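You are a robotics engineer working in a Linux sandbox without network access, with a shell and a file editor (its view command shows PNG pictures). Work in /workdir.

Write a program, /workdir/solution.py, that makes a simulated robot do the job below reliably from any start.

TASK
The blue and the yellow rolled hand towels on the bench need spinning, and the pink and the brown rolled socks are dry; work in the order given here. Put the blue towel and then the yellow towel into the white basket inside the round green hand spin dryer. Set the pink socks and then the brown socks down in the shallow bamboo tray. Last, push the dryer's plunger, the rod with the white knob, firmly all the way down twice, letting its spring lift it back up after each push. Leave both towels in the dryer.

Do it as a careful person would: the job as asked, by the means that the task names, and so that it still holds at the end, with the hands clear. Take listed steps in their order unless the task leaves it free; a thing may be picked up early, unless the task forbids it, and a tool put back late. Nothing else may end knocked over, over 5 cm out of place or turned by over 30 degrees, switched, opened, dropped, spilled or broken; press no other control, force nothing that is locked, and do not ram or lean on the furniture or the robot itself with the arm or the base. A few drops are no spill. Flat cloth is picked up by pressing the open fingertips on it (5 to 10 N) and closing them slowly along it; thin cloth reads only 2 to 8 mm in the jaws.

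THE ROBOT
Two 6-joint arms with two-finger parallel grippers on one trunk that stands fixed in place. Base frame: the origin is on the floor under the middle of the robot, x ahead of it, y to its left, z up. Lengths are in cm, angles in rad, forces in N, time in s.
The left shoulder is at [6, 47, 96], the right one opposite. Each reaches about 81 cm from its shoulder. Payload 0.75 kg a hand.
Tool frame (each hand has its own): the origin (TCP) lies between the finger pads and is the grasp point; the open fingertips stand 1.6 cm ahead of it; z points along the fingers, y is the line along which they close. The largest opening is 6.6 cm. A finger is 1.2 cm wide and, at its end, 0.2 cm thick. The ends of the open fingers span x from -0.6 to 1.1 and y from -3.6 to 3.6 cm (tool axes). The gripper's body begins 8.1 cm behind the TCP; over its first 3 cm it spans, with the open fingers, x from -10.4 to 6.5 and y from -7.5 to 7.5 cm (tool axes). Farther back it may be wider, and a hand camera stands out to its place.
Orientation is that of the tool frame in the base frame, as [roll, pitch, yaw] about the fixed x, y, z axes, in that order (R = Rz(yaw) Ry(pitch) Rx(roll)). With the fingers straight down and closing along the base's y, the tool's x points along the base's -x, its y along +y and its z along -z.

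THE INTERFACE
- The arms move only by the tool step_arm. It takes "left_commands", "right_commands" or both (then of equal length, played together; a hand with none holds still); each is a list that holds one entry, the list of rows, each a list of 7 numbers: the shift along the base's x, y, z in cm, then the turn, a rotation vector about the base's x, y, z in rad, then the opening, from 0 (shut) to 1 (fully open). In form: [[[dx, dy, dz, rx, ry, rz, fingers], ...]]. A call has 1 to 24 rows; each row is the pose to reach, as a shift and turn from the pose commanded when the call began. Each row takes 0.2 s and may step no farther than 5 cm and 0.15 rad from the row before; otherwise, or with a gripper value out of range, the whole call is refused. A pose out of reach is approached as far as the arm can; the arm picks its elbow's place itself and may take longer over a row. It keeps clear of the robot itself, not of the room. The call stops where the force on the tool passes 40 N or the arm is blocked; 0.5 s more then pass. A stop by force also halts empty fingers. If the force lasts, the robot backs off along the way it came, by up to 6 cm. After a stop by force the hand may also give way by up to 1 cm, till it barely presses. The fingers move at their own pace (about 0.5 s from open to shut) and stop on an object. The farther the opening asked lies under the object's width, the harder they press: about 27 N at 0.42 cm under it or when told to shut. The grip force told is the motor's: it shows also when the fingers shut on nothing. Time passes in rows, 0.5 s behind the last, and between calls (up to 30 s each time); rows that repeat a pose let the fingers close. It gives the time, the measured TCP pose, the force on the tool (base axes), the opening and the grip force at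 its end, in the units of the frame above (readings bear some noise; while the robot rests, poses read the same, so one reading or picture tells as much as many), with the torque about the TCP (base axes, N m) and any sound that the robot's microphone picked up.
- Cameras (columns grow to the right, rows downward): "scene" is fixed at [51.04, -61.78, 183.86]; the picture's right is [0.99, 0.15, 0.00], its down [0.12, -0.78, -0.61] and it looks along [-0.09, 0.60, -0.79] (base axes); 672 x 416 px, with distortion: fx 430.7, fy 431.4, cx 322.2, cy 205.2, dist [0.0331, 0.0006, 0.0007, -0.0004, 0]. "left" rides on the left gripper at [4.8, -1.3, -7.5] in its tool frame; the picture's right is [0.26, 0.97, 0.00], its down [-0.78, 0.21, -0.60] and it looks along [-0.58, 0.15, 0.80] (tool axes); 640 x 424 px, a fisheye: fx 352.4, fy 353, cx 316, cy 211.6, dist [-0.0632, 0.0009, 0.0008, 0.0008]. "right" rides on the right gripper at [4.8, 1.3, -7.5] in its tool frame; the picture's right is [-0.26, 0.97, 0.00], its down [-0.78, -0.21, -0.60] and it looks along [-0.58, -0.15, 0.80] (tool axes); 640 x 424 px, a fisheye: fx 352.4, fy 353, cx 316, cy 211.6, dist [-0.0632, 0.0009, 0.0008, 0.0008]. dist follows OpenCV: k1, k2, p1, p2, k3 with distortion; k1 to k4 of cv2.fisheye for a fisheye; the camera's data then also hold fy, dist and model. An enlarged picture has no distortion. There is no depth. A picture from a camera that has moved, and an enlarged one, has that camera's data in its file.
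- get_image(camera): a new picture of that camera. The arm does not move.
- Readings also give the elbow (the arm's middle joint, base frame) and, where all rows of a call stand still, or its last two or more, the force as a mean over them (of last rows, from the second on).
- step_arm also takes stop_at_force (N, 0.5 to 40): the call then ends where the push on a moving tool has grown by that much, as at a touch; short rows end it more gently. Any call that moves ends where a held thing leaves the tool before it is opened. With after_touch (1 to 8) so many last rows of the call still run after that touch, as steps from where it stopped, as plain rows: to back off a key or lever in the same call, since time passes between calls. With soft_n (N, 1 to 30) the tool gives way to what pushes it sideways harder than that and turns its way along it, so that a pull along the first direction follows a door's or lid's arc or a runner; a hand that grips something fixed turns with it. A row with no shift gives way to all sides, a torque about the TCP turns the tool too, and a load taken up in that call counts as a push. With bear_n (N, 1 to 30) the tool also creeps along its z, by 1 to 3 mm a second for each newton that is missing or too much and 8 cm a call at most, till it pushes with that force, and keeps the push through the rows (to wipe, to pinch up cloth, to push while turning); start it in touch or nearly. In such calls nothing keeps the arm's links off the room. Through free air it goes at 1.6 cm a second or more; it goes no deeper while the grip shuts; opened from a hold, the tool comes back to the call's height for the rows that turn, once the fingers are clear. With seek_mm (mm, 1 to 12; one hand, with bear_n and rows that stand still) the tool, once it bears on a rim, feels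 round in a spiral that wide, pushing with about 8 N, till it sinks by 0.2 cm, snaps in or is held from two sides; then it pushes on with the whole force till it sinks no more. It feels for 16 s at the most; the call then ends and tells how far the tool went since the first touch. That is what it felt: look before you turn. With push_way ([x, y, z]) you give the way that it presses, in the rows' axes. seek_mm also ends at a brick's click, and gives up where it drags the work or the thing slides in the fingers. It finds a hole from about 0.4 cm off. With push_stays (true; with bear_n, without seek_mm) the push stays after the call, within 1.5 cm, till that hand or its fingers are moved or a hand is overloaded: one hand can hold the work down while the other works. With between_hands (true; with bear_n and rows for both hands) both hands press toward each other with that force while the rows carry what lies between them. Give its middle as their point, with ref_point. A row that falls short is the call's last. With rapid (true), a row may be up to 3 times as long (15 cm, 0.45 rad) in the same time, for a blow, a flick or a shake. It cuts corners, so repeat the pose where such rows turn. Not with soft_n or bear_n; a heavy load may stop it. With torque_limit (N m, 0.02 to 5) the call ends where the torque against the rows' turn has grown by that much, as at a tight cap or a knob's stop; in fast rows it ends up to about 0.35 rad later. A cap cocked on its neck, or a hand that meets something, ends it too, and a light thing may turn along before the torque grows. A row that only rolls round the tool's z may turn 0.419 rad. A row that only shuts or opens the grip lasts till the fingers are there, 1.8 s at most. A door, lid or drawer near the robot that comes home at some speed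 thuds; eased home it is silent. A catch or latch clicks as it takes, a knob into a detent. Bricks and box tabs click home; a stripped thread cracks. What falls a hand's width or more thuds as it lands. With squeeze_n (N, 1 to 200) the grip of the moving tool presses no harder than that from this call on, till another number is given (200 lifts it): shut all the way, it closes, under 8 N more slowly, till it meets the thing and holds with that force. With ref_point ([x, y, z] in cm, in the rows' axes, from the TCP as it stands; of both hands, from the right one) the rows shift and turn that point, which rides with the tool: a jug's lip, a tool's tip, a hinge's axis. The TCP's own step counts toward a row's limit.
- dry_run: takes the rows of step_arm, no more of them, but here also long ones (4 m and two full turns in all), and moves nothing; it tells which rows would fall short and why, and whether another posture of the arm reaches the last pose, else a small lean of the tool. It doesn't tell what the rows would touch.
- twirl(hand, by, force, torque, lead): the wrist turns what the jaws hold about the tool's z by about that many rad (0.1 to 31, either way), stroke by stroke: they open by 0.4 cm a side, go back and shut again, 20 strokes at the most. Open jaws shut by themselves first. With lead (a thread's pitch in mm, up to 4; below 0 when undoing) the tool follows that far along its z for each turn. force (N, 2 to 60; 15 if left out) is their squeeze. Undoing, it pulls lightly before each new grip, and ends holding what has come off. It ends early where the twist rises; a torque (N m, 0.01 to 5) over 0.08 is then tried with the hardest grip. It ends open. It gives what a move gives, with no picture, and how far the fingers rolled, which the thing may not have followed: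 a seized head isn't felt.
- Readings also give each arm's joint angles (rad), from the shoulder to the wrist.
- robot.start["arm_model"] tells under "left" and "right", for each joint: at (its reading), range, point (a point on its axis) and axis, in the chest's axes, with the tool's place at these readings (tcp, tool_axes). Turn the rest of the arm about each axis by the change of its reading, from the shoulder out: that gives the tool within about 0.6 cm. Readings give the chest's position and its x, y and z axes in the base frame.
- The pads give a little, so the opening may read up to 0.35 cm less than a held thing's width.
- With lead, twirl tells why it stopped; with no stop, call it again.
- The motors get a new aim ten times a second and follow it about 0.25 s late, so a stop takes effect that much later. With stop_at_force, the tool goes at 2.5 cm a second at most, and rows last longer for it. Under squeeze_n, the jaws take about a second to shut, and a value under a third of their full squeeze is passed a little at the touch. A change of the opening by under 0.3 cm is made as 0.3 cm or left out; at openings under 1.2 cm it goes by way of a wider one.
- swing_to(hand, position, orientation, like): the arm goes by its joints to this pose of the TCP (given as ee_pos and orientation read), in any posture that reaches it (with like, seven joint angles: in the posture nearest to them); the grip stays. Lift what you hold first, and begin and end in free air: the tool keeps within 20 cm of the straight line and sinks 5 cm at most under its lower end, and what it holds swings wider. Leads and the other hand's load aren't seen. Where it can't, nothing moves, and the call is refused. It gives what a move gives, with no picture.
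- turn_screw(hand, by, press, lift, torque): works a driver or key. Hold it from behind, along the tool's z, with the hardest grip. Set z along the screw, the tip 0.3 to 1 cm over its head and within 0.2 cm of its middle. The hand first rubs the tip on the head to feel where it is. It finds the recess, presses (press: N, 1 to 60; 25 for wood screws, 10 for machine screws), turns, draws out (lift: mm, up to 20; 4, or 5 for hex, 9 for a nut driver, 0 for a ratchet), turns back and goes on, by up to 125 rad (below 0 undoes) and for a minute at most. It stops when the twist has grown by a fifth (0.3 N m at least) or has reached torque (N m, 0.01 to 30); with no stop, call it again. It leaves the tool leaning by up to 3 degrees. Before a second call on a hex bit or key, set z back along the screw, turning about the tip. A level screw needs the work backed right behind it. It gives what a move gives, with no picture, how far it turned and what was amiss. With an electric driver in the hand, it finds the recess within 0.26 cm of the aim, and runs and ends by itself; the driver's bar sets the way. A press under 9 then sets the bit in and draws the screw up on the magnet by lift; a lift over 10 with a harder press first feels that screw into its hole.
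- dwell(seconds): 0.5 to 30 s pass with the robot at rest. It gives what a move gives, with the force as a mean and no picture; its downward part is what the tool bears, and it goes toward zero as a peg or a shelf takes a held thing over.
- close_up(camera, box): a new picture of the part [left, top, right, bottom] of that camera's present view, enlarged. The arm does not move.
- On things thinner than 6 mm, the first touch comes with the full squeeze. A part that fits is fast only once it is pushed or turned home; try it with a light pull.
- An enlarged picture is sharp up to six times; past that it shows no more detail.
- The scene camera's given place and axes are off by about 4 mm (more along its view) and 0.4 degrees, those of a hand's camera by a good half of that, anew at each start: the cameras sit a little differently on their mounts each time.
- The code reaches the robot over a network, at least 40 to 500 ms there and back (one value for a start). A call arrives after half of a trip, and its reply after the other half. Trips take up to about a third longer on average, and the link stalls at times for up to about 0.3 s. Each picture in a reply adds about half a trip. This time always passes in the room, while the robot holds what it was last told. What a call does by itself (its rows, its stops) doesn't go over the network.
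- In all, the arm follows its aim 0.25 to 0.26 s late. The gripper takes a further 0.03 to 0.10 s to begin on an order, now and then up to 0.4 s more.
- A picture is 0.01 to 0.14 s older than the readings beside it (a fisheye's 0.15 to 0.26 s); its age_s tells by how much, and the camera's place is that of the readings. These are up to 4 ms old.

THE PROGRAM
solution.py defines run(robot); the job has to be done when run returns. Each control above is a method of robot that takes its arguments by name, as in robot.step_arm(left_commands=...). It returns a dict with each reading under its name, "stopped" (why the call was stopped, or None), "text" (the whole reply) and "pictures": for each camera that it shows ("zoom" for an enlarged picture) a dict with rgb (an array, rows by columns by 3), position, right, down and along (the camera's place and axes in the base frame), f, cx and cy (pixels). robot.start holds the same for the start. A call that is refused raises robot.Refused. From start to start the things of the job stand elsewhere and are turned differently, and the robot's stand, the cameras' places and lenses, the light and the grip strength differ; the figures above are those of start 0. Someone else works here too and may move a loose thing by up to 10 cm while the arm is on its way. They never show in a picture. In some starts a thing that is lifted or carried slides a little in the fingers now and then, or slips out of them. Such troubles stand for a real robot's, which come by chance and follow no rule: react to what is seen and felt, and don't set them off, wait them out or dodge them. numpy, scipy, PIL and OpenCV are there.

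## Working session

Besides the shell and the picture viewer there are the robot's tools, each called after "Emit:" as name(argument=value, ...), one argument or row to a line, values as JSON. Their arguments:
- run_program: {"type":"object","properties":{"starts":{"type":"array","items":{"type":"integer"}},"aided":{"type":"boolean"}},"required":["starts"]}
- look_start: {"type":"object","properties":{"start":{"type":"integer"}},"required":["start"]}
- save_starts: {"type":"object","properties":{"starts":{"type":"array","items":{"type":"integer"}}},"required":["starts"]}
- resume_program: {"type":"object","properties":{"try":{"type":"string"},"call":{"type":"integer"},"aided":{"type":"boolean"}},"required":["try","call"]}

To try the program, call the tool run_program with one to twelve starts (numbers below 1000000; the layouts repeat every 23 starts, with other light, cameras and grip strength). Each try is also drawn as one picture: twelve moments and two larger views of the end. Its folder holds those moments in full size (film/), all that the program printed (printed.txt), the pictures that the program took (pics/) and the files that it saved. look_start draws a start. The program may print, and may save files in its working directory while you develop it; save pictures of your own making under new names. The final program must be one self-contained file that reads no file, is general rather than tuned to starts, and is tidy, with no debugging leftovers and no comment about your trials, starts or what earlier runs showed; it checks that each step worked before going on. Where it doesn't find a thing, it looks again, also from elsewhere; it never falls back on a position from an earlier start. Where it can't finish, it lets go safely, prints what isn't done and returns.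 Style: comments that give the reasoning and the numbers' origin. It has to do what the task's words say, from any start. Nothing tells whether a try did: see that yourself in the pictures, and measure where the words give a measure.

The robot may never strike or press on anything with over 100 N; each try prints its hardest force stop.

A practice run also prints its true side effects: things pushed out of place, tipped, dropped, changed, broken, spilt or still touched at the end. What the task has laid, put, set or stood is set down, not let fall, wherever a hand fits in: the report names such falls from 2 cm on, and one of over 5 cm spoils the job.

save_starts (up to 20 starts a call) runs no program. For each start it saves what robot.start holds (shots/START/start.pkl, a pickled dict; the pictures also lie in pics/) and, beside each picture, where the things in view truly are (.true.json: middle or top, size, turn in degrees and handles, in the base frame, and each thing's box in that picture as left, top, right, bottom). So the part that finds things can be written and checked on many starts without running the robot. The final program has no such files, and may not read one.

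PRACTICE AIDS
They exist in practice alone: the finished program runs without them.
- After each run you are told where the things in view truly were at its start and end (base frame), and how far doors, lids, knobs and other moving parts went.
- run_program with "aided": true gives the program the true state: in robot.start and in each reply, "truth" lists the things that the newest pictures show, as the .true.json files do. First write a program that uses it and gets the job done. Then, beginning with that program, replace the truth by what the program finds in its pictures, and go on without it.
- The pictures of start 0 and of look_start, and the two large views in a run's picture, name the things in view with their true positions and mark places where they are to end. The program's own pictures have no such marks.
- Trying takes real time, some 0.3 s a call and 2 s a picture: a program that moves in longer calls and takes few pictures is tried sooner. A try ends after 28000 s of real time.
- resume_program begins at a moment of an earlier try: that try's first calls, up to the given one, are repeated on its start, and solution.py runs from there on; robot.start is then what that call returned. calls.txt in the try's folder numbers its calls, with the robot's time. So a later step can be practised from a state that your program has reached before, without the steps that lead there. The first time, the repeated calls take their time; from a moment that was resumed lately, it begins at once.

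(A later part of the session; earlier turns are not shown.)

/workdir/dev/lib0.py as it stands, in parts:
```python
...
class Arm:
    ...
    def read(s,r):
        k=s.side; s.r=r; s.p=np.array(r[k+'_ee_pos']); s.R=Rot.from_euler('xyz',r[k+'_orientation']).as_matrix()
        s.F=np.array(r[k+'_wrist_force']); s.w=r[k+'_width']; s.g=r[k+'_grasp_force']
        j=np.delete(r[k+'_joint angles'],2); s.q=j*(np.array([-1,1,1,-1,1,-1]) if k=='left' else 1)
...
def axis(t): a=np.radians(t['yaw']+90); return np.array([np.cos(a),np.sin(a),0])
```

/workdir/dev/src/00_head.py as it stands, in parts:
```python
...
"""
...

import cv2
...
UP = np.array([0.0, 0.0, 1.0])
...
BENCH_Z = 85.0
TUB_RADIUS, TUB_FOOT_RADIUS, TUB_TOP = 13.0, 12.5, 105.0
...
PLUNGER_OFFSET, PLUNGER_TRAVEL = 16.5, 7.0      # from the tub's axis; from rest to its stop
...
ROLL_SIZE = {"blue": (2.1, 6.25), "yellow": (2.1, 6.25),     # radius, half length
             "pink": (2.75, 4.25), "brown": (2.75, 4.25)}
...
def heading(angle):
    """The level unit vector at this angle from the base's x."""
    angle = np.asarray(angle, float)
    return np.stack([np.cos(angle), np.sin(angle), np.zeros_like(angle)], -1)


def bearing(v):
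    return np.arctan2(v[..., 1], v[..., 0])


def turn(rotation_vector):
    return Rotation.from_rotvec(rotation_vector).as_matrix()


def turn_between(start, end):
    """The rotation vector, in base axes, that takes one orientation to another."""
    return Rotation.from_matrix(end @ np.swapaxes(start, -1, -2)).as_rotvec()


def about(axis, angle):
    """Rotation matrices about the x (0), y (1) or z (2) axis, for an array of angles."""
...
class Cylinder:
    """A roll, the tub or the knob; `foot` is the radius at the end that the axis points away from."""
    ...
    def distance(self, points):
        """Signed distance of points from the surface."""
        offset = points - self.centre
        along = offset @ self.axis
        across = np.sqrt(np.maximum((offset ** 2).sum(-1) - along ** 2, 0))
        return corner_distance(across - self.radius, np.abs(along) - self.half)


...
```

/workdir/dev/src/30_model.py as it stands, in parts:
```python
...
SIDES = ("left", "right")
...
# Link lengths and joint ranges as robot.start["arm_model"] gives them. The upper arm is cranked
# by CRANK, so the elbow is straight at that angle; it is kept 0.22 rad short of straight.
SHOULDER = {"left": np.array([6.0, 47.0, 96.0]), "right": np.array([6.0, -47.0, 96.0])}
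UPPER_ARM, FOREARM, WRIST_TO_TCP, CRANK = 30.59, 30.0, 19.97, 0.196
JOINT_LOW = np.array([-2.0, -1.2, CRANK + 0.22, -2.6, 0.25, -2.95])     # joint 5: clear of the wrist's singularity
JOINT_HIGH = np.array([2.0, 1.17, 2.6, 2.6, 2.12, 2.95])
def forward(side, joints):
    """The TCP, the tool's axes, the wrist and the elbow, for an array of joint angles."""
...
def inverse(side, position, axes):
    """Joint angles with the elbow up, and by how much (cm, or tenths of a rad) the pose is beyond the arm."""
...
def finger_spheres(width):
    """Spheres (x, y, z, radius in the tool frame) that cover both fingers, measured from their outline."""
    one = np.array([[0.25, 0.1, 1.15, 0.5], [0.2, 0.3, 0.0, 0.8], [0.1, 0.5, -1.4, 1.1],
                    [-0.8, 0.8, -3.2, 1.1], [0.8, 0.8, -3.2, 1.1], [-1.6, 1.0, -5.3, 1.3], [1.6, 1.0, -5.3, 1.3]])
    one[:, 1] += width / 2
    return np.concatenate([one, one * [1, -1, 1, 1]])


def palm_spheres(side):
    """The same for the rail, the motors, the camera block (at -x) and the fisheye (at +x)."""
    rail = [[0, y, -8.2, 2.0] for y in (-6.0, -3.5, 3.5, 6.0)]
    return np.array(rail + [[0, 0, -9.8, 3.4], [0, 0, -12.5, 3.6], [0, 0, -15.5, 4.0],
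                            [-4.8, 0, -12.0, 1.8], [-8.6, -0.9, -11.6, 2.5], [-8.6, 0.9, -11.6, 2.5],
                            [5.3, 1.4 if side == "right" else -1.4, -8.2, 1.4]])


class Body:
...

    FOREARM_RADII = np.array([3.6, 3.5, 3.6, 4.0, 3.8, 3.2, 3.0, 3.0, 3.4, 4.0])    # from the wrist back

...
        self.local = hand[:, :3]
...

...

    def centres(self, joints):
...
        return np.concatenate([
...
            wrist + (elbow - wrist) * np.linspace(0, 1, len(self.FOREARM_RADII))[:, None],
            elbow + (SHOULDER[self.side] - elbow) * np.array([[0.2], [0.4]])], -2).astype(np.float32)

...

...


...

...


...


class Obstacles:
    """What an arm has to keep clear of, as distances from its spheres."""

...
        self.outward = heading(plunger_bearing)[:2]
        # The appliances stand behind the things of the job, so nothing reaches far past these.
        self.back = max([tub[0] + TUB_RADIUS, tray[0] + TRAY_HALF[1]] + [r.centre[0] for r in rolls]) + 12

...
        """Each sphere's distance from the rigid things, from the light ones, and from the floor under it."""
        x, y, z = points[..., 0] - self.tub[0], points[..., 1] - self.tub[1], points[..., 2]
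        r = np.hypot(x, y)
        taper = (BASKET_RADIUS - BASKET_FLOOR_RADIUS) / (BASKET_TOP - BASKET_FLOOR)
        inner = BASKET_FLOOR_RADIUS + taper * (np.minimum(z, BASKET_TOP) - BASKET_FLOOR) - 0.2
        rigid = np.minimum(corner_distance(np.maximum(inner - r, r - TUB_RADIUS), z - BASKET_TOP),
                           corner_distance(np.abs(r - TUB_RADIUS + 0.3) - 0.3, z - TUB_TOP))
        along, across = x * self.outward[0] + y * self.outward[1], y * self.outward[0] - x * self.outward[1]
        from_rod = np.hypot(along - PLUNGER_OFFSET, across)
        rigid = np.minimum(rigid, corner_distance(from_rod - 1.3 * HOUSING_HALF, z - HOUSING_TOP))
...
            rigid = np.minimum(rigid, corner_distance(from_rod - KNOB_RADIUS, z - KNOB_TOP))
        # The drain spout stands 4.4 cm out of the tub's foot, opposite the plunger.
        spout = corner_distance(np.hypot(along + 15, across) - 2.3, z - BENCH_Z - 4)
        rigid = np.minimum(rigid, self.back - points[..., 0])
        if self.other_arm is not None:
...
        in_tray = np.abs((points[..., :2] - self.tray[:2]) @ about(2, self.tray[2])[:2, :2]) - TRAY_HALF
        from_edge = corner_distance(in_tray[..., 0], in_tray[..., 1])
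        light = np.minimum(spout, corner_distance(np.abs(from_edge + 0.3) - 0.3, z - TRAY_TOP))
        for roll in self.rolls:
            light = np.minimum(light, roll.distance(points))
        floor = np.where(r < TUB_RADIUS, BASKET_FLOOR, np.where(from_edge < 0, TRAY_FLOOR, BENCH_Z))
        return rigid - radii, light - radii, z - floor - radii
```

View /workdir/dev/a.png

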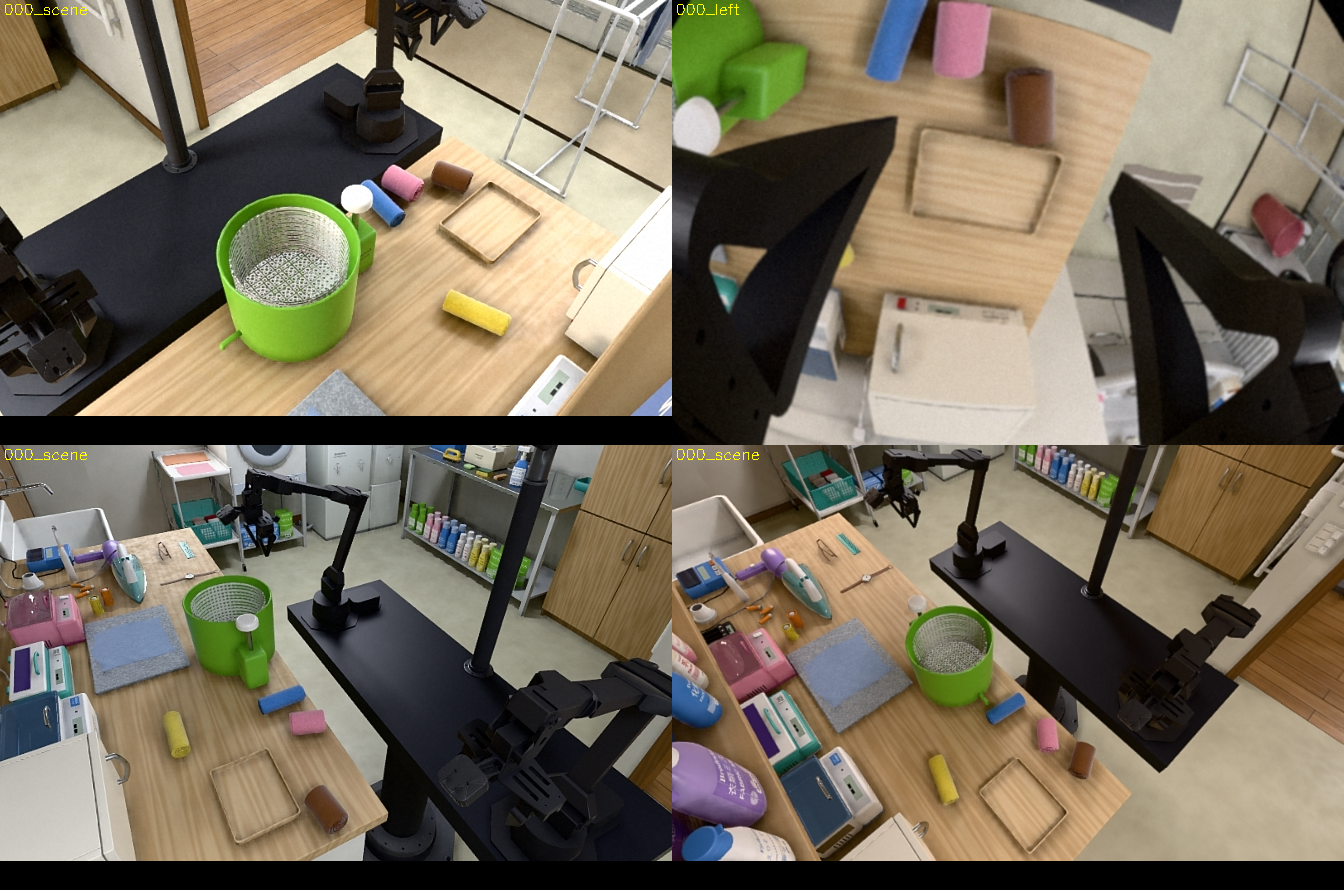

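```bash
cd /workdir/dev; python3 - <<'E'
s=open('src/30_model.py').read()
i=s.index('class Body:'); j=s.index('class Obstacles:')
body='''class Body:
    """One arm as spheres: the roll that it holds (given in the tool frame), fingers, palm and links."""

    FOREARM_RADII = np.array([3.6, 3.5, 3.6, 4.0, 3.8, 3.2, 3.0, 3.0, 3.4, 4.0])    # from the wrist back

    def __init__(self, arm, width, load=None):
        self.side, self.shift, self.twist = arm.side, arm.shift, arm.twist
        held = np.zeros((0, 4)) if load is None else np.insert(
            roll_spheres(load.centre, load.axis, load.radius, load.half), 3, load.radius, axis=1)
        hand = np.concatenate([held, finger_spheres(width), palm_spheres(arm.side)])
        self.local = hand[:, :3]
        self.radii = np.concatenate([hand[:, 3], self.FOREARM_RADII, [3.5, 3.5]]).astype(np.float32)
        # 0 for the roll, 1 for the fingers, 2 for the rest.
        self.part = np.searchsorted([len(held), len(held) + 14], np.arange(len(self.radii)), "right")

    def joints_for(self, position, axes):
        return inverse(self.side, position - self.shift, self.twist.T @ axes)

    def centres(self, joints):
        tcp, axes, _, elbow = forward(self.side, joints)
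        tcp, axes, elbow = (tcp + self.shift)[..., None, :], self.twist @ axes, (elbow + self.shift)[..., None, :]
        wrist = tcp - WRIST_TO_TCP * axes[..., None, :, 2]
        return np.concatenate([
            tcp + self.local @ np.swapaxes(axes, -1, -2),
            wrist + (elbow - wrist) * np.linspace(0, 1, len(self.FOREARM_RADII))[:, None],
            elbow + (SHOULDER[self.side] - elbow) * np.array([[0.2], [0.4]])], -2).astype(np.float32)

    def crowding(self, joints, obstacles, room):
        """A cost for having less than the wanted `room`, and for folding the arm onto itself."""
        centres = self.centres(joints)
        # The camera block stands 8.4 cm ahead of the wrist and 8.6 cm beside the tool's axis.
        bend, roll = joints[..., 4], joints[..., 5]
        block_to_forearm = np.sqrt(np.maximum(
            8.4 ** 2 + 8.6 ** 2 - np.maximum(-8.4 * np.cos(bend) - 8.6 * np.sin(bend) * np.cos(roll), 0) ** 2, 0))
        hand_to_waist = np.linalg.norm((centres[..., :len(self.local), :] - SHOULDER[self.side])[..., :2], axis=-1)
        return (sum(lack(gaps, wanted[self.part], weight)
                    for gaps, wanted, weight in zip(obstacles.gaps(centres, self.radii), room, (1, 2, 4)))
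                + 3 * np.maximum(7.5 - block_to_forearm, 0) ** 2 + np.maximum(16 - hand_to_waist.min(-1), 0) ** 2)

    def cost_at(self, position, axes, obstacles, room):
        joints, beyond = self.joints_for(position, axes)
        return 30 * beyond + self.crowding(joints, obstacles, room)


def roll_spheres(centre, axis, radius, half):
    """The centres of five spheres of the roll's own radius."""
    return centre[..., None, :] + axis[..., None, :] * (half - radius / 2) * np.linspace(-1, 1, 5)[:, None]


def lack(gaps, wanted, weight):
    """The cost of the worst gap: mild for a tight one, steep for an overlap."""
    return weight * np.maximum(wanted - gaps, 0).max(-1) ** 2 + 15 * np.maximum(np.minimum(wanted, 0) - gaps, 0).max(-1)


'''
s=s[:i]+body+s[j:]
s=s.replace('''    def __init__(self, tub, plunger_bearing, tray, rolls, other_arm=None):
        self.tub, self.tray, self.rolls, self.other_arm = tub[:2], tray, rolls, other_arm
        self.outward = heading(plunger_bearing)[:2]
''','''    def __init__(self, tub, plunger_bearing, tray, rolls, other_arm=None, knob=True):
        self.tub, self.tray, self.rolls, self.other_arm, self.knob = tub[:2], tray, rolls, other_arm, knob
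        self.outward = heading(plunger_bearing)[:2]
''').replace('def gaps(self, points, radii, plunger=True):','def gaps(self, points, radii):').replace('        if plunger:\n','        if self.knob:\n')
s=s.replace('''            for centre, radius in zip(*self.other_arm):
                rigid = np.minimum(rigid, np.linalg.norm(points - centre, axis=-1) - radius)
''','''            rigid = np.minimum(rigid, sphere_distance(points, *self.other_arm))
''')
s=s.replace('''def lack(gaps''','''def sphere_distance(points, centres, radii):
    """Each point's distance from the nearest of these spheres."""
    squares = ((points ** 2).sum(-1)[..., None] + (centres ** 2).sum(-1)[..., None, :]
               - 2 * points @ np.swapaxes(centres, -1, -2))
    return (np.sqrt(np.maximum(squares, 0)) - radii).min(-1)


def lack(gaps''')
open('src/30_model.py','w').write(s)
h=open('src/00_head.py').read().replace('import itertools\n','from collections import namedtuple\nfrom types import SimpleNamespace\n')
open('src/00_head.py','w').write(h)
E
cat > src/40_plan.py <<'E'

# ---------------------------------------------------------------- planning

# The room wanted from rigid things, light things and the floor (rows) for the held roll, the fingers
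# and the rest of the arm (columns). The soft arm stops within 1 cm of its aim and trails by 2 cm on the way.
WORKING_ROOM = np.array([[1.2, 1.2, 3.0], [1.5, 1.0, 1.5], [-9.0, 0.5, 2.0]], np.float32)
HOVERING_ROOM = np.array([[2.5, 3.0, 3.0], [2.5, 2.5, 3.0], [3.0, 3.0, 3.0]], np.float32)
TRAVELLING_ROOM = np.array([[3.5, 4.0, 4.0], [3.0, 3.0, 3.0], [3.0, 3.0, 3.0]], np.float32)
LOOKING_ROOM = np.array([[7.0] * 3, [8.0] * 3, [15.0] * 3], np.float32)
HOPELESS = 30.0         # a plan's cost from which it is out of reach or runs into something
RANDOM = np.random.default_rng(0)


def minimise(cost, bounds, near=None, count=4000):
    """A random search that narrows around its best samples; `cost` takes one array for each variable.
    With `near`, an earlier plan is only adjusted."""
    low, high = np.array(bounds, float).T
    size = high - low
    if near is None:
        samples = RANDOM.uniform(low, high, (count, len(low)))
    else:
        samples = np.clip(near + size * 0.04 * RANDOM.normal(size=(300, len(low))), low, high)
        samples[0] = near

    def costs_of(values):
        return cost(*values.T) + (0 if near is None else 30 * (((values - near) / size) ** 2).sum(1))

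    costs = costs_of(samples)
    for spread in 0.1 * 0.68 ** np.arange(0 if near is None else 3, 9):
        best = np.argsort(costs)[:16]
        fresh = np.clip(np.repeat(samples[best], 20, 0) + size * spread * RANDOM.normal(size=(320, len(low))), low, high)
        samples, costs = np.concatenate([samples[best], fresh]), np.concatenate([costs[best], costs_of(fresh)])
    return samples[costs.argmin()], costs.min()


def beyond(value, limit):
    return np.maximum(np.abs(value) - limit, 0)


def drawn_back(position, axes, distance):
    return position - np.asarray(distance)[..., None] * axes[..., 2], axes


class Hold(namedtuple("Hold", "offset rise pitch")):
    """How a roll sits in the fingers: the TCP's offset along its axis and rise above it, and the tool's pitch."""

    def tool_pose(self, centre, frame, lean):
        """The TCP and axes for a roll that runs along the frame's x, with the hand leaning about the roll."""
        frame = frame @ about(0, np.pi + lean)
        offset, rise = np.asarray(self.offset)[..., None], np.asarray(self.rise)[..., None]
        return centre + offset * frame[..., 0] - rise * frame[..., 2], frame @ about(1, self.pitch)

    def load(self, colour):
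        """The roll in the tool frame."""
        back = about(1, -self.pitch)
        return Cylinder(back @ [-self.offset, 0, self.rise], back[:, 0], *ROLL_SIZE[colour])


def plan_view(arm, target, tub, obstacles, tried=()):
    """A pose from which the hand's camera looks steeply at a point, from none of the directions tried."""
    body = arm.body()

    def sight(azimuth, slant):
        return about(2, azimuth) @ about(1, np.pi - slant)

    def pose(azimuth, slant, spin, distance):
        # The fingers leave the picture free around the line 0.8 rad from the tool's z.
        frame = sight(azimuth, slant)
        axes = frame @ about(2, spin) @ about(1, 0.8)
        return target - np.asarray(distance)[..., None] * frame[..., 2] - axes @ CAMERA[arm.side], axes

    def cost(azimuth, slant, spin, distance):
        position, axes = pose(azimuth, slant, spin, distance)
        rays = sight(azimuth, slant)[..., 2]
        total = body.cost_at(position, axes, obstacles, LOOKING_ROOM) + 3 * slant ** 2 + ((distance - 34) / 8) ** 2
        total += 0.3 * ((body.joints_for(position, axes)[0] - arm.joints) ** 2).sum(1)
        if tub.distance(target) > 0:
            behind_tub = tub.distance(target - rays[:, None] * np.arange(8, 40, 4)[:, None]).min(1)
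            total += 0.2 * np.maximum(7 - behind_tub, 0) ** 2
        return total + sum(20 * np.maximum(0.6 - np.linalg.norm(rays - ray, axis=1), 0) for ray in tried)

    values, total = minimise(cost, [(-3.5, 3.5), (0, 1.1), (-3.5, 3.5), (26, 55)])
    return SimpleNamespace(cost=total, pose=pose(*values), ray=sight(*values[:2])[:, 2])


def plan_grasp(arm, roll, obstacles, way, by_the_end=False, near=None):
    """A grasp across the lying roll, with the tool's x roughly along the bearing `way`."""
    body = Body(arm, OPENING)
    along = roll.axis * np.sign(roll.axis @ heading(way))

    def poses(skew, lean, offset, rise, pitch):
        position, axes = Hold(0, rise, pitch).tool_pose(roll.centre + np.asarray(offset)[..., None] * along,
                                                        about(2, bearing(along) + skew), lean)
        return (position, axes), drawn_back(position, axes, np.minimum(8 / np.abs(axes[..., 2, 2]), 12))

    def cost(skew, lean, offset, rise, pitch):
        grasp, hover = poses(skew, lean, offset, rise, pitch)
        total = body.cost_at(*grasp, obstacles, WORKING_ROOM) + body.cost_at(*hover, obstacles, WORKING_ROOM)
        total += 4 * lean ** 2 + 1.5 * pitch ** 2 + 20 * skew ** 2 + 3 * (rise - 0.2) ** 2
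        if by_the_end:
            # The free end is to point away from the palm, and be long enough for the other hand.
            return total + 6 * (np.abs(offset) - roll.half + 2.3) ** 2 + 6 * np.maximum(pitch * np.sign(offset), 0)
        return total + 0.15 * offset ** 2

    reach = roll.half - 1.8
    values, total = minimise(cost, [(-0.4, 0.4), (-0.6, 0.6), (-reach, reach), (0, 1.2), (-1.2, 1.2)], near, 2000)
    grasp, hover = poses(*values)
    return SimpleNamespace(cost=total, values=values, pose=grasp, hover=hover, hold=Hold(*values[2:]),
                           way=bearing(along), by_the_end=by_the_end)


def release_width(colour):
    """Wide enough to free the roll; a wider hand has less room in the basket."""
    return min(2 * ROLL_SIZE[colour][0] + 1.0, OPENING)


def plan_release(arm, colour, hold, site, obstacles, near=None):
    """Where and how to lay a held roll down within a site; the first of a pair leaves a place beside it.

    The pitch may differ somewhat from the hold's: the roll pivots in the soft pinch as its lower end lands.
    """
    radius, half = ROLL_SIZE[colour]
    body = Body(arm, release_width(colour))

    def poses(yaw, along, across, lean, pitch):
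        frame = about(2, yaw)
        centre = (site.middle + UP * radius + np.asarray(along)[..., None] * frame[..., 0]
                  + np.asarray(across)[..., None] * frame[..., 1])
        position, axes = hold._replace(pitch=pitch).tool_pose(centre, frame, lean)
        return centre, (position, axes), (position + UP * 3, axes)

    def cost_of_place(yaw, along, across, lean, pitch):
        centre, down, above = poses(yaw, along, across, lean, pitch)
        rigid, light, _ = obstacles.gaps(roll_spheres(centre, heading(yaw), radius, half), radius)
        return (body.cost_at(*down, obstacles, WORKING_ROOM) + 30 * body.joints_for(*above)[1]
                + lack(rigid, 1.2, 1) + lack(light, 1.8, 2) + 2 * lean ** 2 + 0.02 * (along ** 2 + across ** 2))

    def cost(yaw, along, across, lean, pitch, next_lean):
        total = cost_of_place(yaw, along, across, lean, pitch)
        if site.empty:
            total = (total + cost_of_place(yaw, along, -across, next_lean, pitch)) / 2
            total += 4 * np.maximum(radius + 0.9 - np.abs(across), 0) ** 2
        return total + 5 * (pitch - hold.pitch) ** 2 + 30 * beyond(pitch - hold.pitch, 0.45)

    spread = (-site.reach, site.reach)
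    values, total = minimise(cost, [(-3.5, 3.5), spread, spread, (-0.6, 0.6), (-1.0, 1.0), (-0.6, 0.6)], near)
    centre, down, above = poses(*values[:5])
    return SimpleNamespace(cost=total, values=values, pose=down, above=above,
                           roll=Cylinder(centre, heading(values[0]), radius, half))


def plan_entry(arm, release, height, obstacles):
    """A pose at about this height over the place of release, turned as little from it as the reach allows."""
    body = arm.body()

    def pose(x, y, z, rx, ry):
        return (np.stack([x, y, z], -1) + [*release.pose[0][:2], height],
                about(0, rx) @ about(1, ry) @ release.pose[1])

    def cost(x, y, z, rx, ry):
        return (body.cost_at(*pose(x, y, z, rx, ry), obstacles, HOVERING_ROOM)
                + 0.05 * (x ** 2 + y ** 2) + 0.2 * z ** 2 + 5 * (rx ** 2 + ry ** 2))

    return pose(*minimise(cost, [(-8, 8), (-8, 8), (-2, 5), (-0.9, 0.9), (-0.9, 0.9)], count=1000)[0])


def plan_handover(giver, taker, colour, hold, obstacles):
    """Poses in which the two hands hold one roll from opposite sides, low over the bench beside the tub."""
    radius, half = ROLL_SIZE[colour]
    giving, taking = Body(giver, radius), Body(taker, OPENING)
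    # The taker's x points to the pinched end, so that its camera sees the free one.
    facing = about(2, 0 if hold.offset > 0 else np.pi)

    def poses(x, y, z, yaw, slope, giver_lean, taker_lean, pitch):
        centre = np.stack([x, y, z], -1) + [*obstacles.tub, 0]
        frame = about(2, yaw) @ about(1, slope)
        taken = Hold(abs(hold.offset) - 4.8, 0.0, pitch)
        return (centre, frame, hold.tool_pose(centre, frame @ facing, giver_lean),
                taken.tool_pose(centre, frame, taker_lean), taken)

    def cost(x, y, z, yaw, slope, giver_lean, taker_lean, pitch):
        centre, frame, given, taken, _ = poses(x, y, z, yaw, slope, giver_lean, taker_lean, pitch)
        total = sum(body.cost_at(*pose, obstacles, HOVERING_ROOM)
                    for body, held in ((giving, given), (taking, taken)) for pose in (held, drawn_back(*held, 7)))
        between = sphere_distance(giving.centres(giving.joints_for(*given)[0]),
                                  taking.centres(taking.joints_for(*taken)[0]), taking.radii) - giving.radii
        total += lack(between, np.array([0, 2.2, 5.0])[giving.part], 1)
        total += lack(obstacles.gaps(roll_spheres(centre, frame[..., 0], radius, half), radius)[0], 4, 1)
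        # Should the roll slip, it is to land on the bench: not in the tub, and not over the front edge.
        total += 0.1 * np.maximum(TUB_RADIUS + 5 - np.hypot(x, y), 0) ** 2 + 0.1 * np.maximum(-x - 2, 0) ** 2
        return total + 0.08 * (z - BENCH_Z - 12) + 2 * slope ** 2 + 8 * pitch ** 2

    values, total = minimise(cost, [(-10, 12), (0, 40), (97, 125), (-3.5, 3.5), (-0.7, 0.7), (-1.8, 1.8), (-1.8, 1.8),
                                    (-0.4, 0.4)], count=8000)
    _, _, given, taken, taken_hold = poses(*values)
    return SimpleNamespace(cost=total, given=given, taken=taken, hold=taken_hold)


def plan_push(arm, knob_top, obstacles):
    """The tool's axes for pushing the knob down with both fingertips, which have to be level for that."""
    body = Body(arm, 1.5)

    def axes_for(yaw, pitch):
        return about(2, yaw) @ about(0, np.pi) @ about(1, pitch)

    def cost(yaw, pitch):
        axes = axes_for(yaw, pitch)
        total = sum(body.cost_at(*drawn_back(knob_top + UP * height, axes, FINGERTIP), obstacles, WORKING_ROOM)
                    for height in (5, -PLUNGER_TRAVEL))
        joints = body.joints_for(*drawn_back(knob_top, axes, FINGERTIP))[0]
        # A nearly straight elbow would run out of reach when the push is carried past the stop.
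        return total + 6 * pitch ** 2 + 0.1 * ((joints - arm.joints) ** 2).sum(1) + 5 * np.maximum(0.8 - joints[:, 2], 0)

    values, total = minimise(cost, [(-3.5, 3.5), (-0.9, 0.9)], count=1000)
    return SimpleNamespace(cost=total, axes=axes_for(*values))


def plan_route(body, start, goal, obstacles):
    """Joint angles along a short curve that keeps clear of things, and the deepest overlap on it.

    The curve is the straight one in the joints, bent at its first and its last third.
    """
    def curve(bends, count):
        t = np.linspace(0, 1, count)[:, None]
        return np.clip(start + (goal - start) * t + 6.75 * t * (1 - t) * (
            bends[..., None, :6] * (1 - t) + bends[..., None, 6:] * t),
            np.minimum(JOINT_LOW, start), np.maximum(JOINT_HIGH, start))

    def cost(*bends):
        joints = curve(np.stack(bends, -1), 16)
        steps = np.diff(joints, axis=1)
        lengths = (np.linalg.norm(np.diff(forward(body.side, joints)[0], axis=1), axis=-1)
                   + 5 * np.linalg.norm(steps, axis=-1))
        crowding = body.crowding(joints[:, 1:] - steps / 2, obstacles, TRAVELLING_ROOM)
        return (lengths * (0.25 + crowding)).sum(1) + 3 * (np.stack(bends, -1) ** 2).sum(1)

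    bends = np.zeros(12)
    if body.crowding(curve(bends, 30), obstacles, TRAVELLING_ROOM).max() > 0.3:
        limits = np.array([0.3, 0.5, 0.6, 0.4, 0.6, 0.4] * 2)
        bends = minimise(cost, np.stack([-limits, limits], 1), count=1000)[0]
    joints = curve(bends, 60)
    gaps = np.min(obstacles.gaps(body.centres(joints), body.radii), axis=(0, 2))
    return joints, max(min(gaps[0], gaps[-1], 0) - gaps.min(), 0)

E
python3 - <<'E'
s=open('/workdir/dev/src/30_model.py').read()
s=s.replace('''OPENING = 6.6
''','''OPENING, FINGERTIP = 6.6, 1.6
CAMERA = {"left": np.array([4.8, -1.3, -7.5]), "right": np.array([4.8, 1.3, -7.5])}      # in the tool frame
''')
open('/workdir/dev/src/30_model.py','w').write(s)
E
```

```text
(no output)
```

```bash
cd /workdir/dev; cat > src/50_arm.py <<'E'

# ---------------------------------------------------------------- moving

class Setback(Exception):
    """A step didn't work out; the job looks again and tries anew."""


class Link:
    """The robot and its latest readings."""

    def __init__(self, robot):
        self.robot, self.readings = robot, robot.start

    def call(self, control, **arguments):
        try:
            reply = getattr(self.robot, control)(**arguments)
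        except self.robot.Refused as refusal:
            raise Setback(f"{control} was refused: {refusal}") from None
        if "left_width" in reply:
            self.readings = reply
        return reply


FRICTION_LAG = np.zeros(6)
SQUEEZE = 18.0


def sag(side, joints):
    return np.zeros_like(joints)


class Arm:
    """One arm. Poses are true ones: `shift` and `twist`, found with its camera, lead there from the readings."""

    def __init__(self, link, side):
        self.link, self.side = link, side
        self.shift, self.twist = np.zeros(3), np.eye(3)
        self.home = self.aim = self.joints
        self.way = np.zeros(6)                  # for each joint, -1 to 1: the way that it last moved
        self.opening = self.width
        self.colour = self.hold = None          # the roll in the fingers

    @property
    def joints(self):
        # The third reading belongs to no joint, and the left arm counts its rolling joints the other way.
        mirror = -1 if self.side == "left" else 1
        return np.delete(self.link.readings[f"{self.side}_joint angles"], 2) * [mirror, 1, 1, mirror, 1, mirror]

    @property
    def width(self):
        return self.link.readings[f"{self.side}_width"]

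    @property
    def pose(self):
        position, axes, _, _ = forward(self.side, self.joints)
        return position + self.shift, self.twist @ axes

    def body(self):
        return Body(self, self.width, self.hold.load(self.colour) if self.colour else None)

    def send(self, aims, **options):
        """Command these joint angles, one in each row."""
        for rows in np.array_split(aims, -(-len(aims) // 23)):
            start, start_axes, _, _ = forward(self.side, self.aim)
            positions, axes, _, _ = forward(self.side, rows)
            commands = np.column_stack([positions - start, turn_between(start_axes, axes),
                                        np.full(len(rows), min(self.opening / OPENING, 1.0))])
            stopped = self.link.call("step_arm", **{f"{self.side}_commands": [commands.tolist()]}, **options)["stopped"]
            self.aim = self.joints if stopped else rows[-1]
            if stopped:
                raise Setback(stopped)

    def follow(self, path, pace):
        """Go along finely spaced joint angles at `pace` cm a row, aiming ahead by what the soft joints lag."""
        unexplained = self.aim - self.joints - sag(self.side, self.joints) - FRICTION_LAG * self.way
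        aims = [self.aim]
        for before, joints in zip(path, path[1:]):
            self.way = np.clip(self.way + (joints - before) / 0.008, -1, 1)
            # What the lag had beyond its model is taken to hold nearby only.
            fading = np.exp(-((joints - path[0]) ** 2).sum())
            aims.append(joints + sag(self.side, joints) + FRICTION_LAG * self.way + fading * unexplained)
        aims = np.clip(aims, JOINT_LOW - 0.1, JOINT_HIGH + [0.1, 0.05, 0.1, 0.1, 0.07, 0.1])
        positions, axes, _, _ = forward(self.side, aims)
        rows = np.append(0, np.cumsum(np.maximum(np.linalg.norm(np.diff(positions, axis=0), axis=1) / pace,
                                                 np.linalg.norm(turn_between(axes[:-1], axes[1:]), axis=1) / 0.13)))
        marks = np.linspace(0, rows[-1], int(rows[-1]) + 2)[1:]
        self.send(np.column_stack([np.interp(marks, rows, angles) for angles in aims.T]))

    def travel(self, goal, obstacles, pace=3.5):
        """Go to these joint angles round what is in the way."""
        path, overlap = plan_route(self.body(), self.joints, goal, obstacles)
        if overlap > 0.8:
            raise Setback(f"the {self.side} arm has no free way")
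        self.follow(path, pace)

    def joints_at(self, pose):
        joints, excess = self.body().joints_for(*pose)
        if excess.max() > 2:
            raise Setback(f"the {self.side} arm can't reach there")
        return np.clip(joints, JOINT_LOW, JOINT_HIGH)

    def travel_to(self, pose, obstacles, pace=3.5):
        self.travel(self.joints_at(pose), obstacles, pace)

    def move_to(self, pose, pace=1.5):
        """Go straight to a pose nearby."""
        (start, start_axes), (position, axes) = self.pose, pose
        t = np.linspace(0, 1, 12)[:, None]
        path = self.joints_at((start + t * (position - start), turn(t * turn_between(start_axes, axes)) @ start_axes))
        path[0] = self.joints
        self.follow(path, pace)

    def settle_at(self, pose, within):
        """Go straight there, and make up for what the joints' friction has left."""
        for _ in range(3):
            self.move_to(pose, 1.2)
            if np.linalg.norm(self.pose[0] - pose[0]) < within:
                return True
        return False

    def set_fingers(self, opening):
        self.opening = opening
        self.send(self.aim[None], squeeze_n=SQUEEZE)

E
cat > p4.py <<'E'
import pickle
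def run(robot):
    link=Link(robot); log=[]; rng=np.random.default_rng(1)
    A=Arm(link,'left')
    def rec(prev):
        log.append(dict(aim=A.aim.copy(),q=A.joints,way=A.way.copy(),prev=prev,F=link.readings['left_wrist_force'],t=link.readings['t']))
    goals=[[-.5,0.1,1.6,0,1.3,0],[-.6,.5,1.0,.4,1.2,1.],[-.7,.75,.48,-.3,1.0,1.5],[-.9,.3,1.1,.8,1.5,-.5],[-.4,-.2,2.0,-.3,1.1,-1.5],[-.5,.8,.48,0,.7,-1],[-.6,.65,.48,0,1.7,0]]
    for g in goals:
        g=np.array(g)
        for k in range(7):
            q=g+(k>0)*rng.choice([-1,1],6)*rng.uniform(0.02,.06,6); p=A.joints
            a=A.aim+(q-A.aim)*np.linspace(0,1,30)[:,None]
            pos,ax,_,_=forward('left',a); n=int(max(np.linalg.norm(np.diff(pos,axis=0),axis=1).sum()/3.5,np.linalg.norm(turn_between(ax[:-1],ax[1:]),axis=1).sum()/.12))+1
            try: A.send(A.aim+(q-A.aim)*np.linspace(0,1,n+1)[1:,None])
            except Setback as e: print('setback',e)
            rec(p)
    print(robot.get_image(camera='left').keys())
    r=robot.close_up(camera='scene',box=[200,100,400,300]); print(r.keys(),r['pictures']['zoom']['rgb'].shape,{k:v for k,v in r['pictures']['zoom'].items() if k!='rgb'})
    for o in (0,6.6,1.5,0,5.2):
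        t=link.readings['t']; A.set_fingers(o); print(o,A.width,link.readings['t']-t)
    pickle.dump(log,open('lag.pkl','wb'))
E
cat src/*.py p4.py > ../solution.py; python3 - <<'E'
from load import *
for g in [[-.5,0.1,1.6,0,1.3,0],[-.6,.5,1.0,.4,1.2,1.],[-.7,.75,.48,-.3,1.0,1.5],[-.9,.3,1.1,.8,1.5,-.5],[-.4,-.2,2.0,-.3,1.1,-1.5],[-.5,.8,.48,0,.7,-1],[-.6,.65,.48,0,1.7,0]]: print(forward('left',g)[0])
print(Arm(Link(type('R',(),dict(start=start(21)))),'left').joints)
E
```

```text
[ 42.41  27.11 101.62]
[ 57.94  20.25 105.01]
[ 55.28  -1.   112.4 ]
[ 46.95  18.38 114.57]
[ 35.32  28.9  101.16]
[ 69.83  12.13 113.29]
[ 52.35  15.29 110.07]
[-0.61 -0.28  1.23 -0.    2.19 -0.61]
```

Emit:
run_program(
  starts=[20],
  aided=true,
)

```text
start 20: the program ran to its end; ended at 79 s after 56 calls; force stops 0; side effects: none; picture: runs/006_start20/film.png
truly, at the start (base frame, cm): rolled hand towel middle [40.0, -13.0, 87.1], turned -90.0 degrees; hand spin dryer middle [43.4, -41.0, 95.0], turned 91.0 degrees; rolled hand towel middle [68.7, -14.6, 87.1], turned -2.0 degrees; rolled sock pair middle [37.7, -1.6, 87.7], turned 70.0 degrees; bamboo tray top [57.0, 10.0, 85.4], turned -90.0 degrees; rolled sock pair middle [44.8, 22.5, 87.7], turned -173.0 degrees; spinner plunger middle [43.2, -25.8, 105.5], slid to -0.0 (shut 0.0, open 7.0); hand spinner basket middle [43.4, -42.3, 94.7], turned to -0.0 degrees (shut 0.0, open 360.0)
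truly, at the end (base frame, cm): rolled hand towel middle [40.0, -13.0, 87.1], turned -90.0 degrees; hand spin dryer middle [43.4, -41.0, 95.0], turned 91.0 degrees; rolled hand towel middle [68.7, -14.6, 87.1], turned -2.0 degrees; rolled sock pair middle [37.7, -1.6, 87.7], turned 70.0 degrees; bamboo tray top [57.0, 10.0, 85.4], turned -90.0 degrees; rolled sock pair middle [44.8, 22.5, 87.7], turned -173.0 degrees; spinner plunger middle [43.2, -25.8, 105.5], slid to -0.0 (shut 0.0, open 7.0); hand spinner basket middle [43.4, -42.3, 94.7], turned to -0.0 degrees (shut 0.0, open 360.0); bamboo tray middle [57.0, 10.0, 85.9], turned -90.0 degrees; hot towel cabinet door middle [83.0, 9.8, 99.3], turned to 0.0 degrees (shut 0.0, open 100.0); hot towel cabinet switch middle [83.7, 0.0, 87.8], turned to -10.0 degrees (shut -10.0, open 10.0)
truly, parts that move: spinner plunger slides from 0 (shut) to 70 (open) mm: -0 at the start, -0 to -0 on the way, -0 at the end; hand spinner basket turns from 0 (shut) to 360 (open) degrees: -0 at the start, -0 to -0 on the way, -0 at the end; hot towel cabinet door turns from 0 (shut) to 100 (open) degrees: 0 at the start, 0 to 0 on the way, 0 at the end; hot towel cabinet switch turns from -10 (shut) to 10 (open) degrees: -10 at the start, -10 to -10 on the way, -10 at the end; ultrasonic cleaner lid turns from 0 (shut) to 105 (open) degrees: -0 at the start, -0 to -0 on the way, -0 at the end
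dict_keys(['stopped', 'text', 'taken', 'truth', 'pictures'])
dict_keys(['stopped', 'text', '2.09 times; it has an f, cx and cy of its own', 'truth', 'pictures']) (416, 672, 3) {'position': array([ 68.68,  67.49, 174.61]), 'right': array([-0.8858,  0.464 ,  0.    ]), 'down': array([ 0.294 ,  0.5612, -0.7737]), 'along': array([-0.359 , -0.6854, -0.6335]), 'f': 908.5, 'cx': 381.9, 'cy': 218.8, 'age_s': 0.071}
0 0.0 4.3999999999999915
6.6 6.55 1.2999999999999972
1.5 1.46 2.9000000000000057
0 0.0 1.2999999999999972
5.2 5.23 1.4000000000000057
```

```bash
cd /workdir/dev; python3 - <<'E'
from load import *
L=pickle.load(open('../runs/006_start20/lag.pkl','rb'))
np.set_printoptions(precision=0)
A=np.array([l['aim'] for l in L]);Q=np.array([l['q'] for l in L]);P=np.array([l['prev'] for l in L])
for l,a,q,p in zip(L,A,Q,P):
    print(np.round(q,2).tolist(),'d',(q-p)*1000,'lag',(a-q)*1000,'F',np.array(l['F']))
E
```

```text
[-0.5, 0.09, 1.61, -0.0, 1.3, -0.0] d [-499.  423.   22.    2. -599.   -3.] lag [-3. 14. -7.  0. -2.  0.] F [1. 0. 7.]
[-0.53, 0.08, 1.63, 0.03, 1.32, 0.04] d [-32. -11.  27.  33.  16.  35.] lag [ -4. -27.  -2.   5.   7.   1.] F [15. -8.  2.]
[-0.48, 0.07, 1.66, -0.05, 1.25, 0.04] d [ 54.  -2.  31. -84. -70.   2.] lag [  6. -12.  -6.  -7.   3.   5.] F [11. -7.  5.]
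[-0.46, 0.07, 1.67, -0.05, 1.25, 0.06] d [12. -1.  2.  0. -2. 19.] lag [  4.   3. -22.  -0.   9.   1.] F [-7.  3. -5.]
[-0.52, 0.07, 1.66, 0.04, 1.32, -0.04] d [ -55.    1.   -2.   91.   70. -101.] lag [ -4. -19. -11.   4.  14.  -9.] F [ 7. -3. -2.]
[-0.47, 0.14, 1.66, 0.05, 1.32, 0.05] d [45. 68. -2.  9.  5. 99.] lag [ -1.  12. -16.   2.   7.  -2.] F [-13.   5.  -2.]
[-0.55, 0.07, 1.58, -0.02, 1.28, 0.05] d [-80. -71. -78. -72. -45.  -7.] lag [ -1. -25. -24.  -8.   4.  -1.] F [ 2. -0. -6.]
[-0.59, 0.5, 1.01, 0.38, 1.2, 1.01] d [ -40.  427. -571.  405.  -72.  960.] lag [ -7.   3. -14.  18.  -4.  -7.] F [-18.  13.  -6.]
[-0.61, 0.55, 1.06, 0.34, 1.25, 1.05] d [-21.  48.  42. -47.  46.  47.] lag [-7.  2.  1. 12.  5. -8.] F [ 2. -0.  5.]
[-0.65, 0.52, 1.06, 0.41, 1.24, 0.98] d [-34. -30.   9.  75. -11. -75.] lag [ -5. -38. -12.  17.  -4. -12.] F [12. -9. -0.]
[-0.62, 0.52, 1.06, 0.36, 1.24, 0.98] d [ 28.   5.   0. -45.  -3.  -3.] lag [ -0.  10. -28.  11.   9. -11.] F [-16.  12.  -6.]
[-0.65, 0.54, 1.06, 0.41, 1.16, 0.98] d [-29.  19.  -2.  43. -72.   7.] lag [ -6.   6. -11.  26.  -6. -11.] F [-8.  7.  1.]
[-0.58, 0.54, 0.97, 0.34, 1.17, 0.98] d [ 71.   2. -96. -64.   9.  -6.] lag [  1. -11. -18.   8.   2. -12.] F [-14.   9.  -8.]
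[-0.64, 0.49, 0.96, 0.41, 1.24, 0.98] d [-57. -52.  -9.  70.  63.  -1.] lag [ -8. -43.  -7.  21.   2. -11.] F [ 1.  0. -8.]
[-0.7, 0.76, 0.47, -0.3, 1.02, 1.5] d [ -61.  275. -485. -716. -215.  525.] lag [ -4. -14.   7.   2. -21.  -1.] F [-21.  17.  -9.]
[-0.65, 0.81, 0.48, -0.28, 1.0, 1.54] d [ 48.  42.   2.  19. -24.  38.] lag [ -4. -16.  28.  23. -26. -14.] F [ 3. -2.  7.]
[-0.65, 0.81, 0.45, -0.26, 1.04, 1.48] d [  0.   6. -21.  26.  41. -57.] lag [ -1. -21.   0.  16.  -2. -14.] F [-16.  12.  -8.]
[-0.66, 0.81, 0.53, -0.36, 1.03, 1.57] d [ -17.    1.   77. -108.   -7.   92.] lag [ -7. -27. -22.  11.   5. -15.] F [ 23. -17.   8.]
[-0.72, 0.82, 0.54, -0.29, 1.06, 1.57] d [-59.   2.   7.  74.  32.  -7.] lag [ -8. -29.  -0.  19.  -3. -17.] F [ 17. -15.   6.]
[-0.66, 0.78, 0.48, -0.27, 1.08, 1.48] d [ 61. -37. -60.  19.  14. -90.] lag [ -2. -68.  23.  12. -18.  -8.] F [ 4. -3. -7.]
[-0.65, 0.8, 0.48, -0.36, 1.06, 1.45] d [ 17.  18.   0. -84. -19. -30.] lag [  2. -25.  34.  -4. -28.  -1.] F [-14.  10.  -4.]
[-0.9, 0.34, 1.1, 0.8, 1.49, -0.5] d [ -255.  -461.   625.  1154.   429. -1943.] lag [  1. -35.  -3.   2.  13.  -4.] F [ 15. -17.   6.]
[-0.87, 0.28, 1.08, 0.75, 1.45, -0.46] d [ 30. -51. -28. -44. -37.  39.] lag [  7. -36. -19.  -8.   1.   1.] F [ 2. -4. -5.]
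[-0.92, 0.27, 1.08, 0.85, 1.52, -0.54] d [-54. -10.   0.  94.  75. -84.] lag [  2. -33. -17.   3.  16.  -3.] F [ 6. -5. -3.]
[-0.86, 0.27, 1.16, 0.78, 1.46, -0.48] d [ 61.  -2.  89. -68. -66.  63.] lag [ 7.  2. -6. -6.  1.  4.] F [ 3. -5.  7.]
[-0.88, 0.32, 1.14, 0.76, 1.46, -0.55] d [-14.  53. -24. -19.   2. -72.] lag [ -0.   2. -12.  -2.   1.  -8.] F [-12.  16.  -9.]
[-0.96, 0.36, 1.09, 0.82, 1.46, -0.48] d [-77.  33. -54.  59.   3.  75.] lag [ 1. -0. -7.  5.  2. -1.] F [-12.  17.  -9.]
[-0.87, 0.36, 1.07, 0.76, 1.53, -0.52] d [ 81.   0. -18. -59.  68. -45.] lag [  6. -34. -18.  -7.  12.  -1.] F [ 2. -2. -7.]
[-0.41, -0.17, 1.99, -0.27, 1.11, -1.52] d [  460.  -531.   922. -1033.  -420.  -995.] lag [ 14. -27.  10. -28. -12.  15.] F [13. -5.  3.]
[-0.36, -0.18, 1.98, -0.33, 1.16, -1.55] d [ 53.  -3.  -9. -60.  43. -37.] lag [ 14.  -2.  -5. -27.  -5.  18.] F [-10.   2.  -6.]
[-0.36, -0.21, 1.98, -0.33, 1.07, -1.55] d [  3. -30.  -2.  -1. -85.   2.] lag [ 13. -31.  -2. -24. -15.  25.] F [ 1. -1. -6.]
[-0.45, -0.22, 2.02, -0.33, 1.15, -1.57] d [-89. -16.  37.   0.  80. -19.] lag [  2. -23.   5. -19.   1.  12.] F [14. -6.  0.]
[-0.43, -0.18, 2.05, -0.24, 1.16, -1.55] d [16. 40. 31. 90. 11. 19.] lag [ 10.   5.  12. -11.  -3.  16.] F [ 1. -1.  4.]
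[-0.38, -0.16, 1.97, -0.32, 1.15, -1.56] d [ 52.  18. -78. -75. -13.  -5.] lag [ 10.   6. -11. -22. -11.  12.] F [-11.   4.  -3.]
[-0.43, -0.16, 1.96, -0.32, 1.14, -1.49] d [-49.   0.  -4.  -5. -10.  66.] lag [  6.  -1.  -7. -22.  -8.  25.] F [-5.  3. -2.]
[-0.5, 0.78, 0.55, 0.02, 0.69, -1.02] d [  -75.   941. -1420.   340.  -452.   464.] lag [  3.  23. -65. -17.  14.  25.] F [-26.  15.  -8.]
[-0.52, 0.79, 0.48, 0.0, 0.65, -0.98] d [-22.  10. -62. -15. -33.  42.] lag [  3. -10. -26. -33.   4.  35.] F [-15.   9.  -6.]
[-0.55, 0.79, 0.44, -0.02, 0.67, -0.98] d [-28.   0. -45. -23.  21.   2.] lag [  3. -12. -10. -32.  -1.  26.] F [-22.  14. -10.]
[-0.55, 0.79, 0.51, -0.01, 0.66, -1.05] d [  5.   0.  73.  14. -11. -68.] lag [  7. -26.  11. -22. -14.  18.] F [16. -9.  8.]
[-0.48, 0.83, 0.47, 0.06, 0.73, -1.04] d [ 66.  46. -38.  70.  68.   7.] lag [  9.   6. -28. -18.   9.  21.] F [-19.  10.  -6.]
[-0.46, 0.86, 0.52, -0.0, 0.67, -0.98] d [ 26.  29.  45. -65. -57.  58.] lag [  9.  -5.   9. -24. -12.  22.] F [-5.  2.  4.]
[-0.53, 0.87, 0.52, -0.0, 0.68, -0.97] d [-76.   5.   2.  -3.   3.  15.] lag [  4. -33.   2. -32.  -2.  28.] F [ 22. -13.   6.]
[-0.6, 0.67, 0.52, -0.0, 1.66, -0.0] d [ -67. -195.    5.    3.  983.  964.] lag [ -1. -22. -45.   2.  40.   5.] F [ 23. -14.   7.]
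[-0.64, 0.68, 0.55, -0.06, 1.71, -0.03] d [-36.   7.  21. -56.  50. -21.] lag [ -4.  17. -31.  -1.  26.  -6.] F [ 2. -1.  5.]
[-0.63, 0.69, 0.47, -0.05, 1.65, -0.05] d [  1.   9. -75.  11. -57. -21.] lag [  3.  20. -49.   1.  16.  -1.] F [-21.  16. -11.]
[-0.57, 0.64, 0.57, -0.03, 1.72, 0.02] d [ 67. -47. 103.  19.  63.  66.] lag [  3. -25. -35.   1.  29.   3.] F [ 25. -16.   9.]
[-0.56, 0.62, 0.54, -0.04, 1.71, 0.04] d [ 12. -23. -31. -14.  -4.  18.] lag [  4. -23. -41.  -5.  26.  -0.] F [ 18. -12.   6.]
[-0.57, 0.66, 0.5, -0.03, 1.65, 0.04] d [-14.  40. -40.  14. -64.   0.] lag [ -1.  28. -64.   2.  21.  -0.] F [-22.  14. -12.]
[-0.64, 0.62, 0.48, 0.02, 1.65, 0.03] d [-70. -33. -21.  51.   0.  -7.] lag [ -3. -30. -30.   1.  16.  -5.] F [11. -7.  1.]
```

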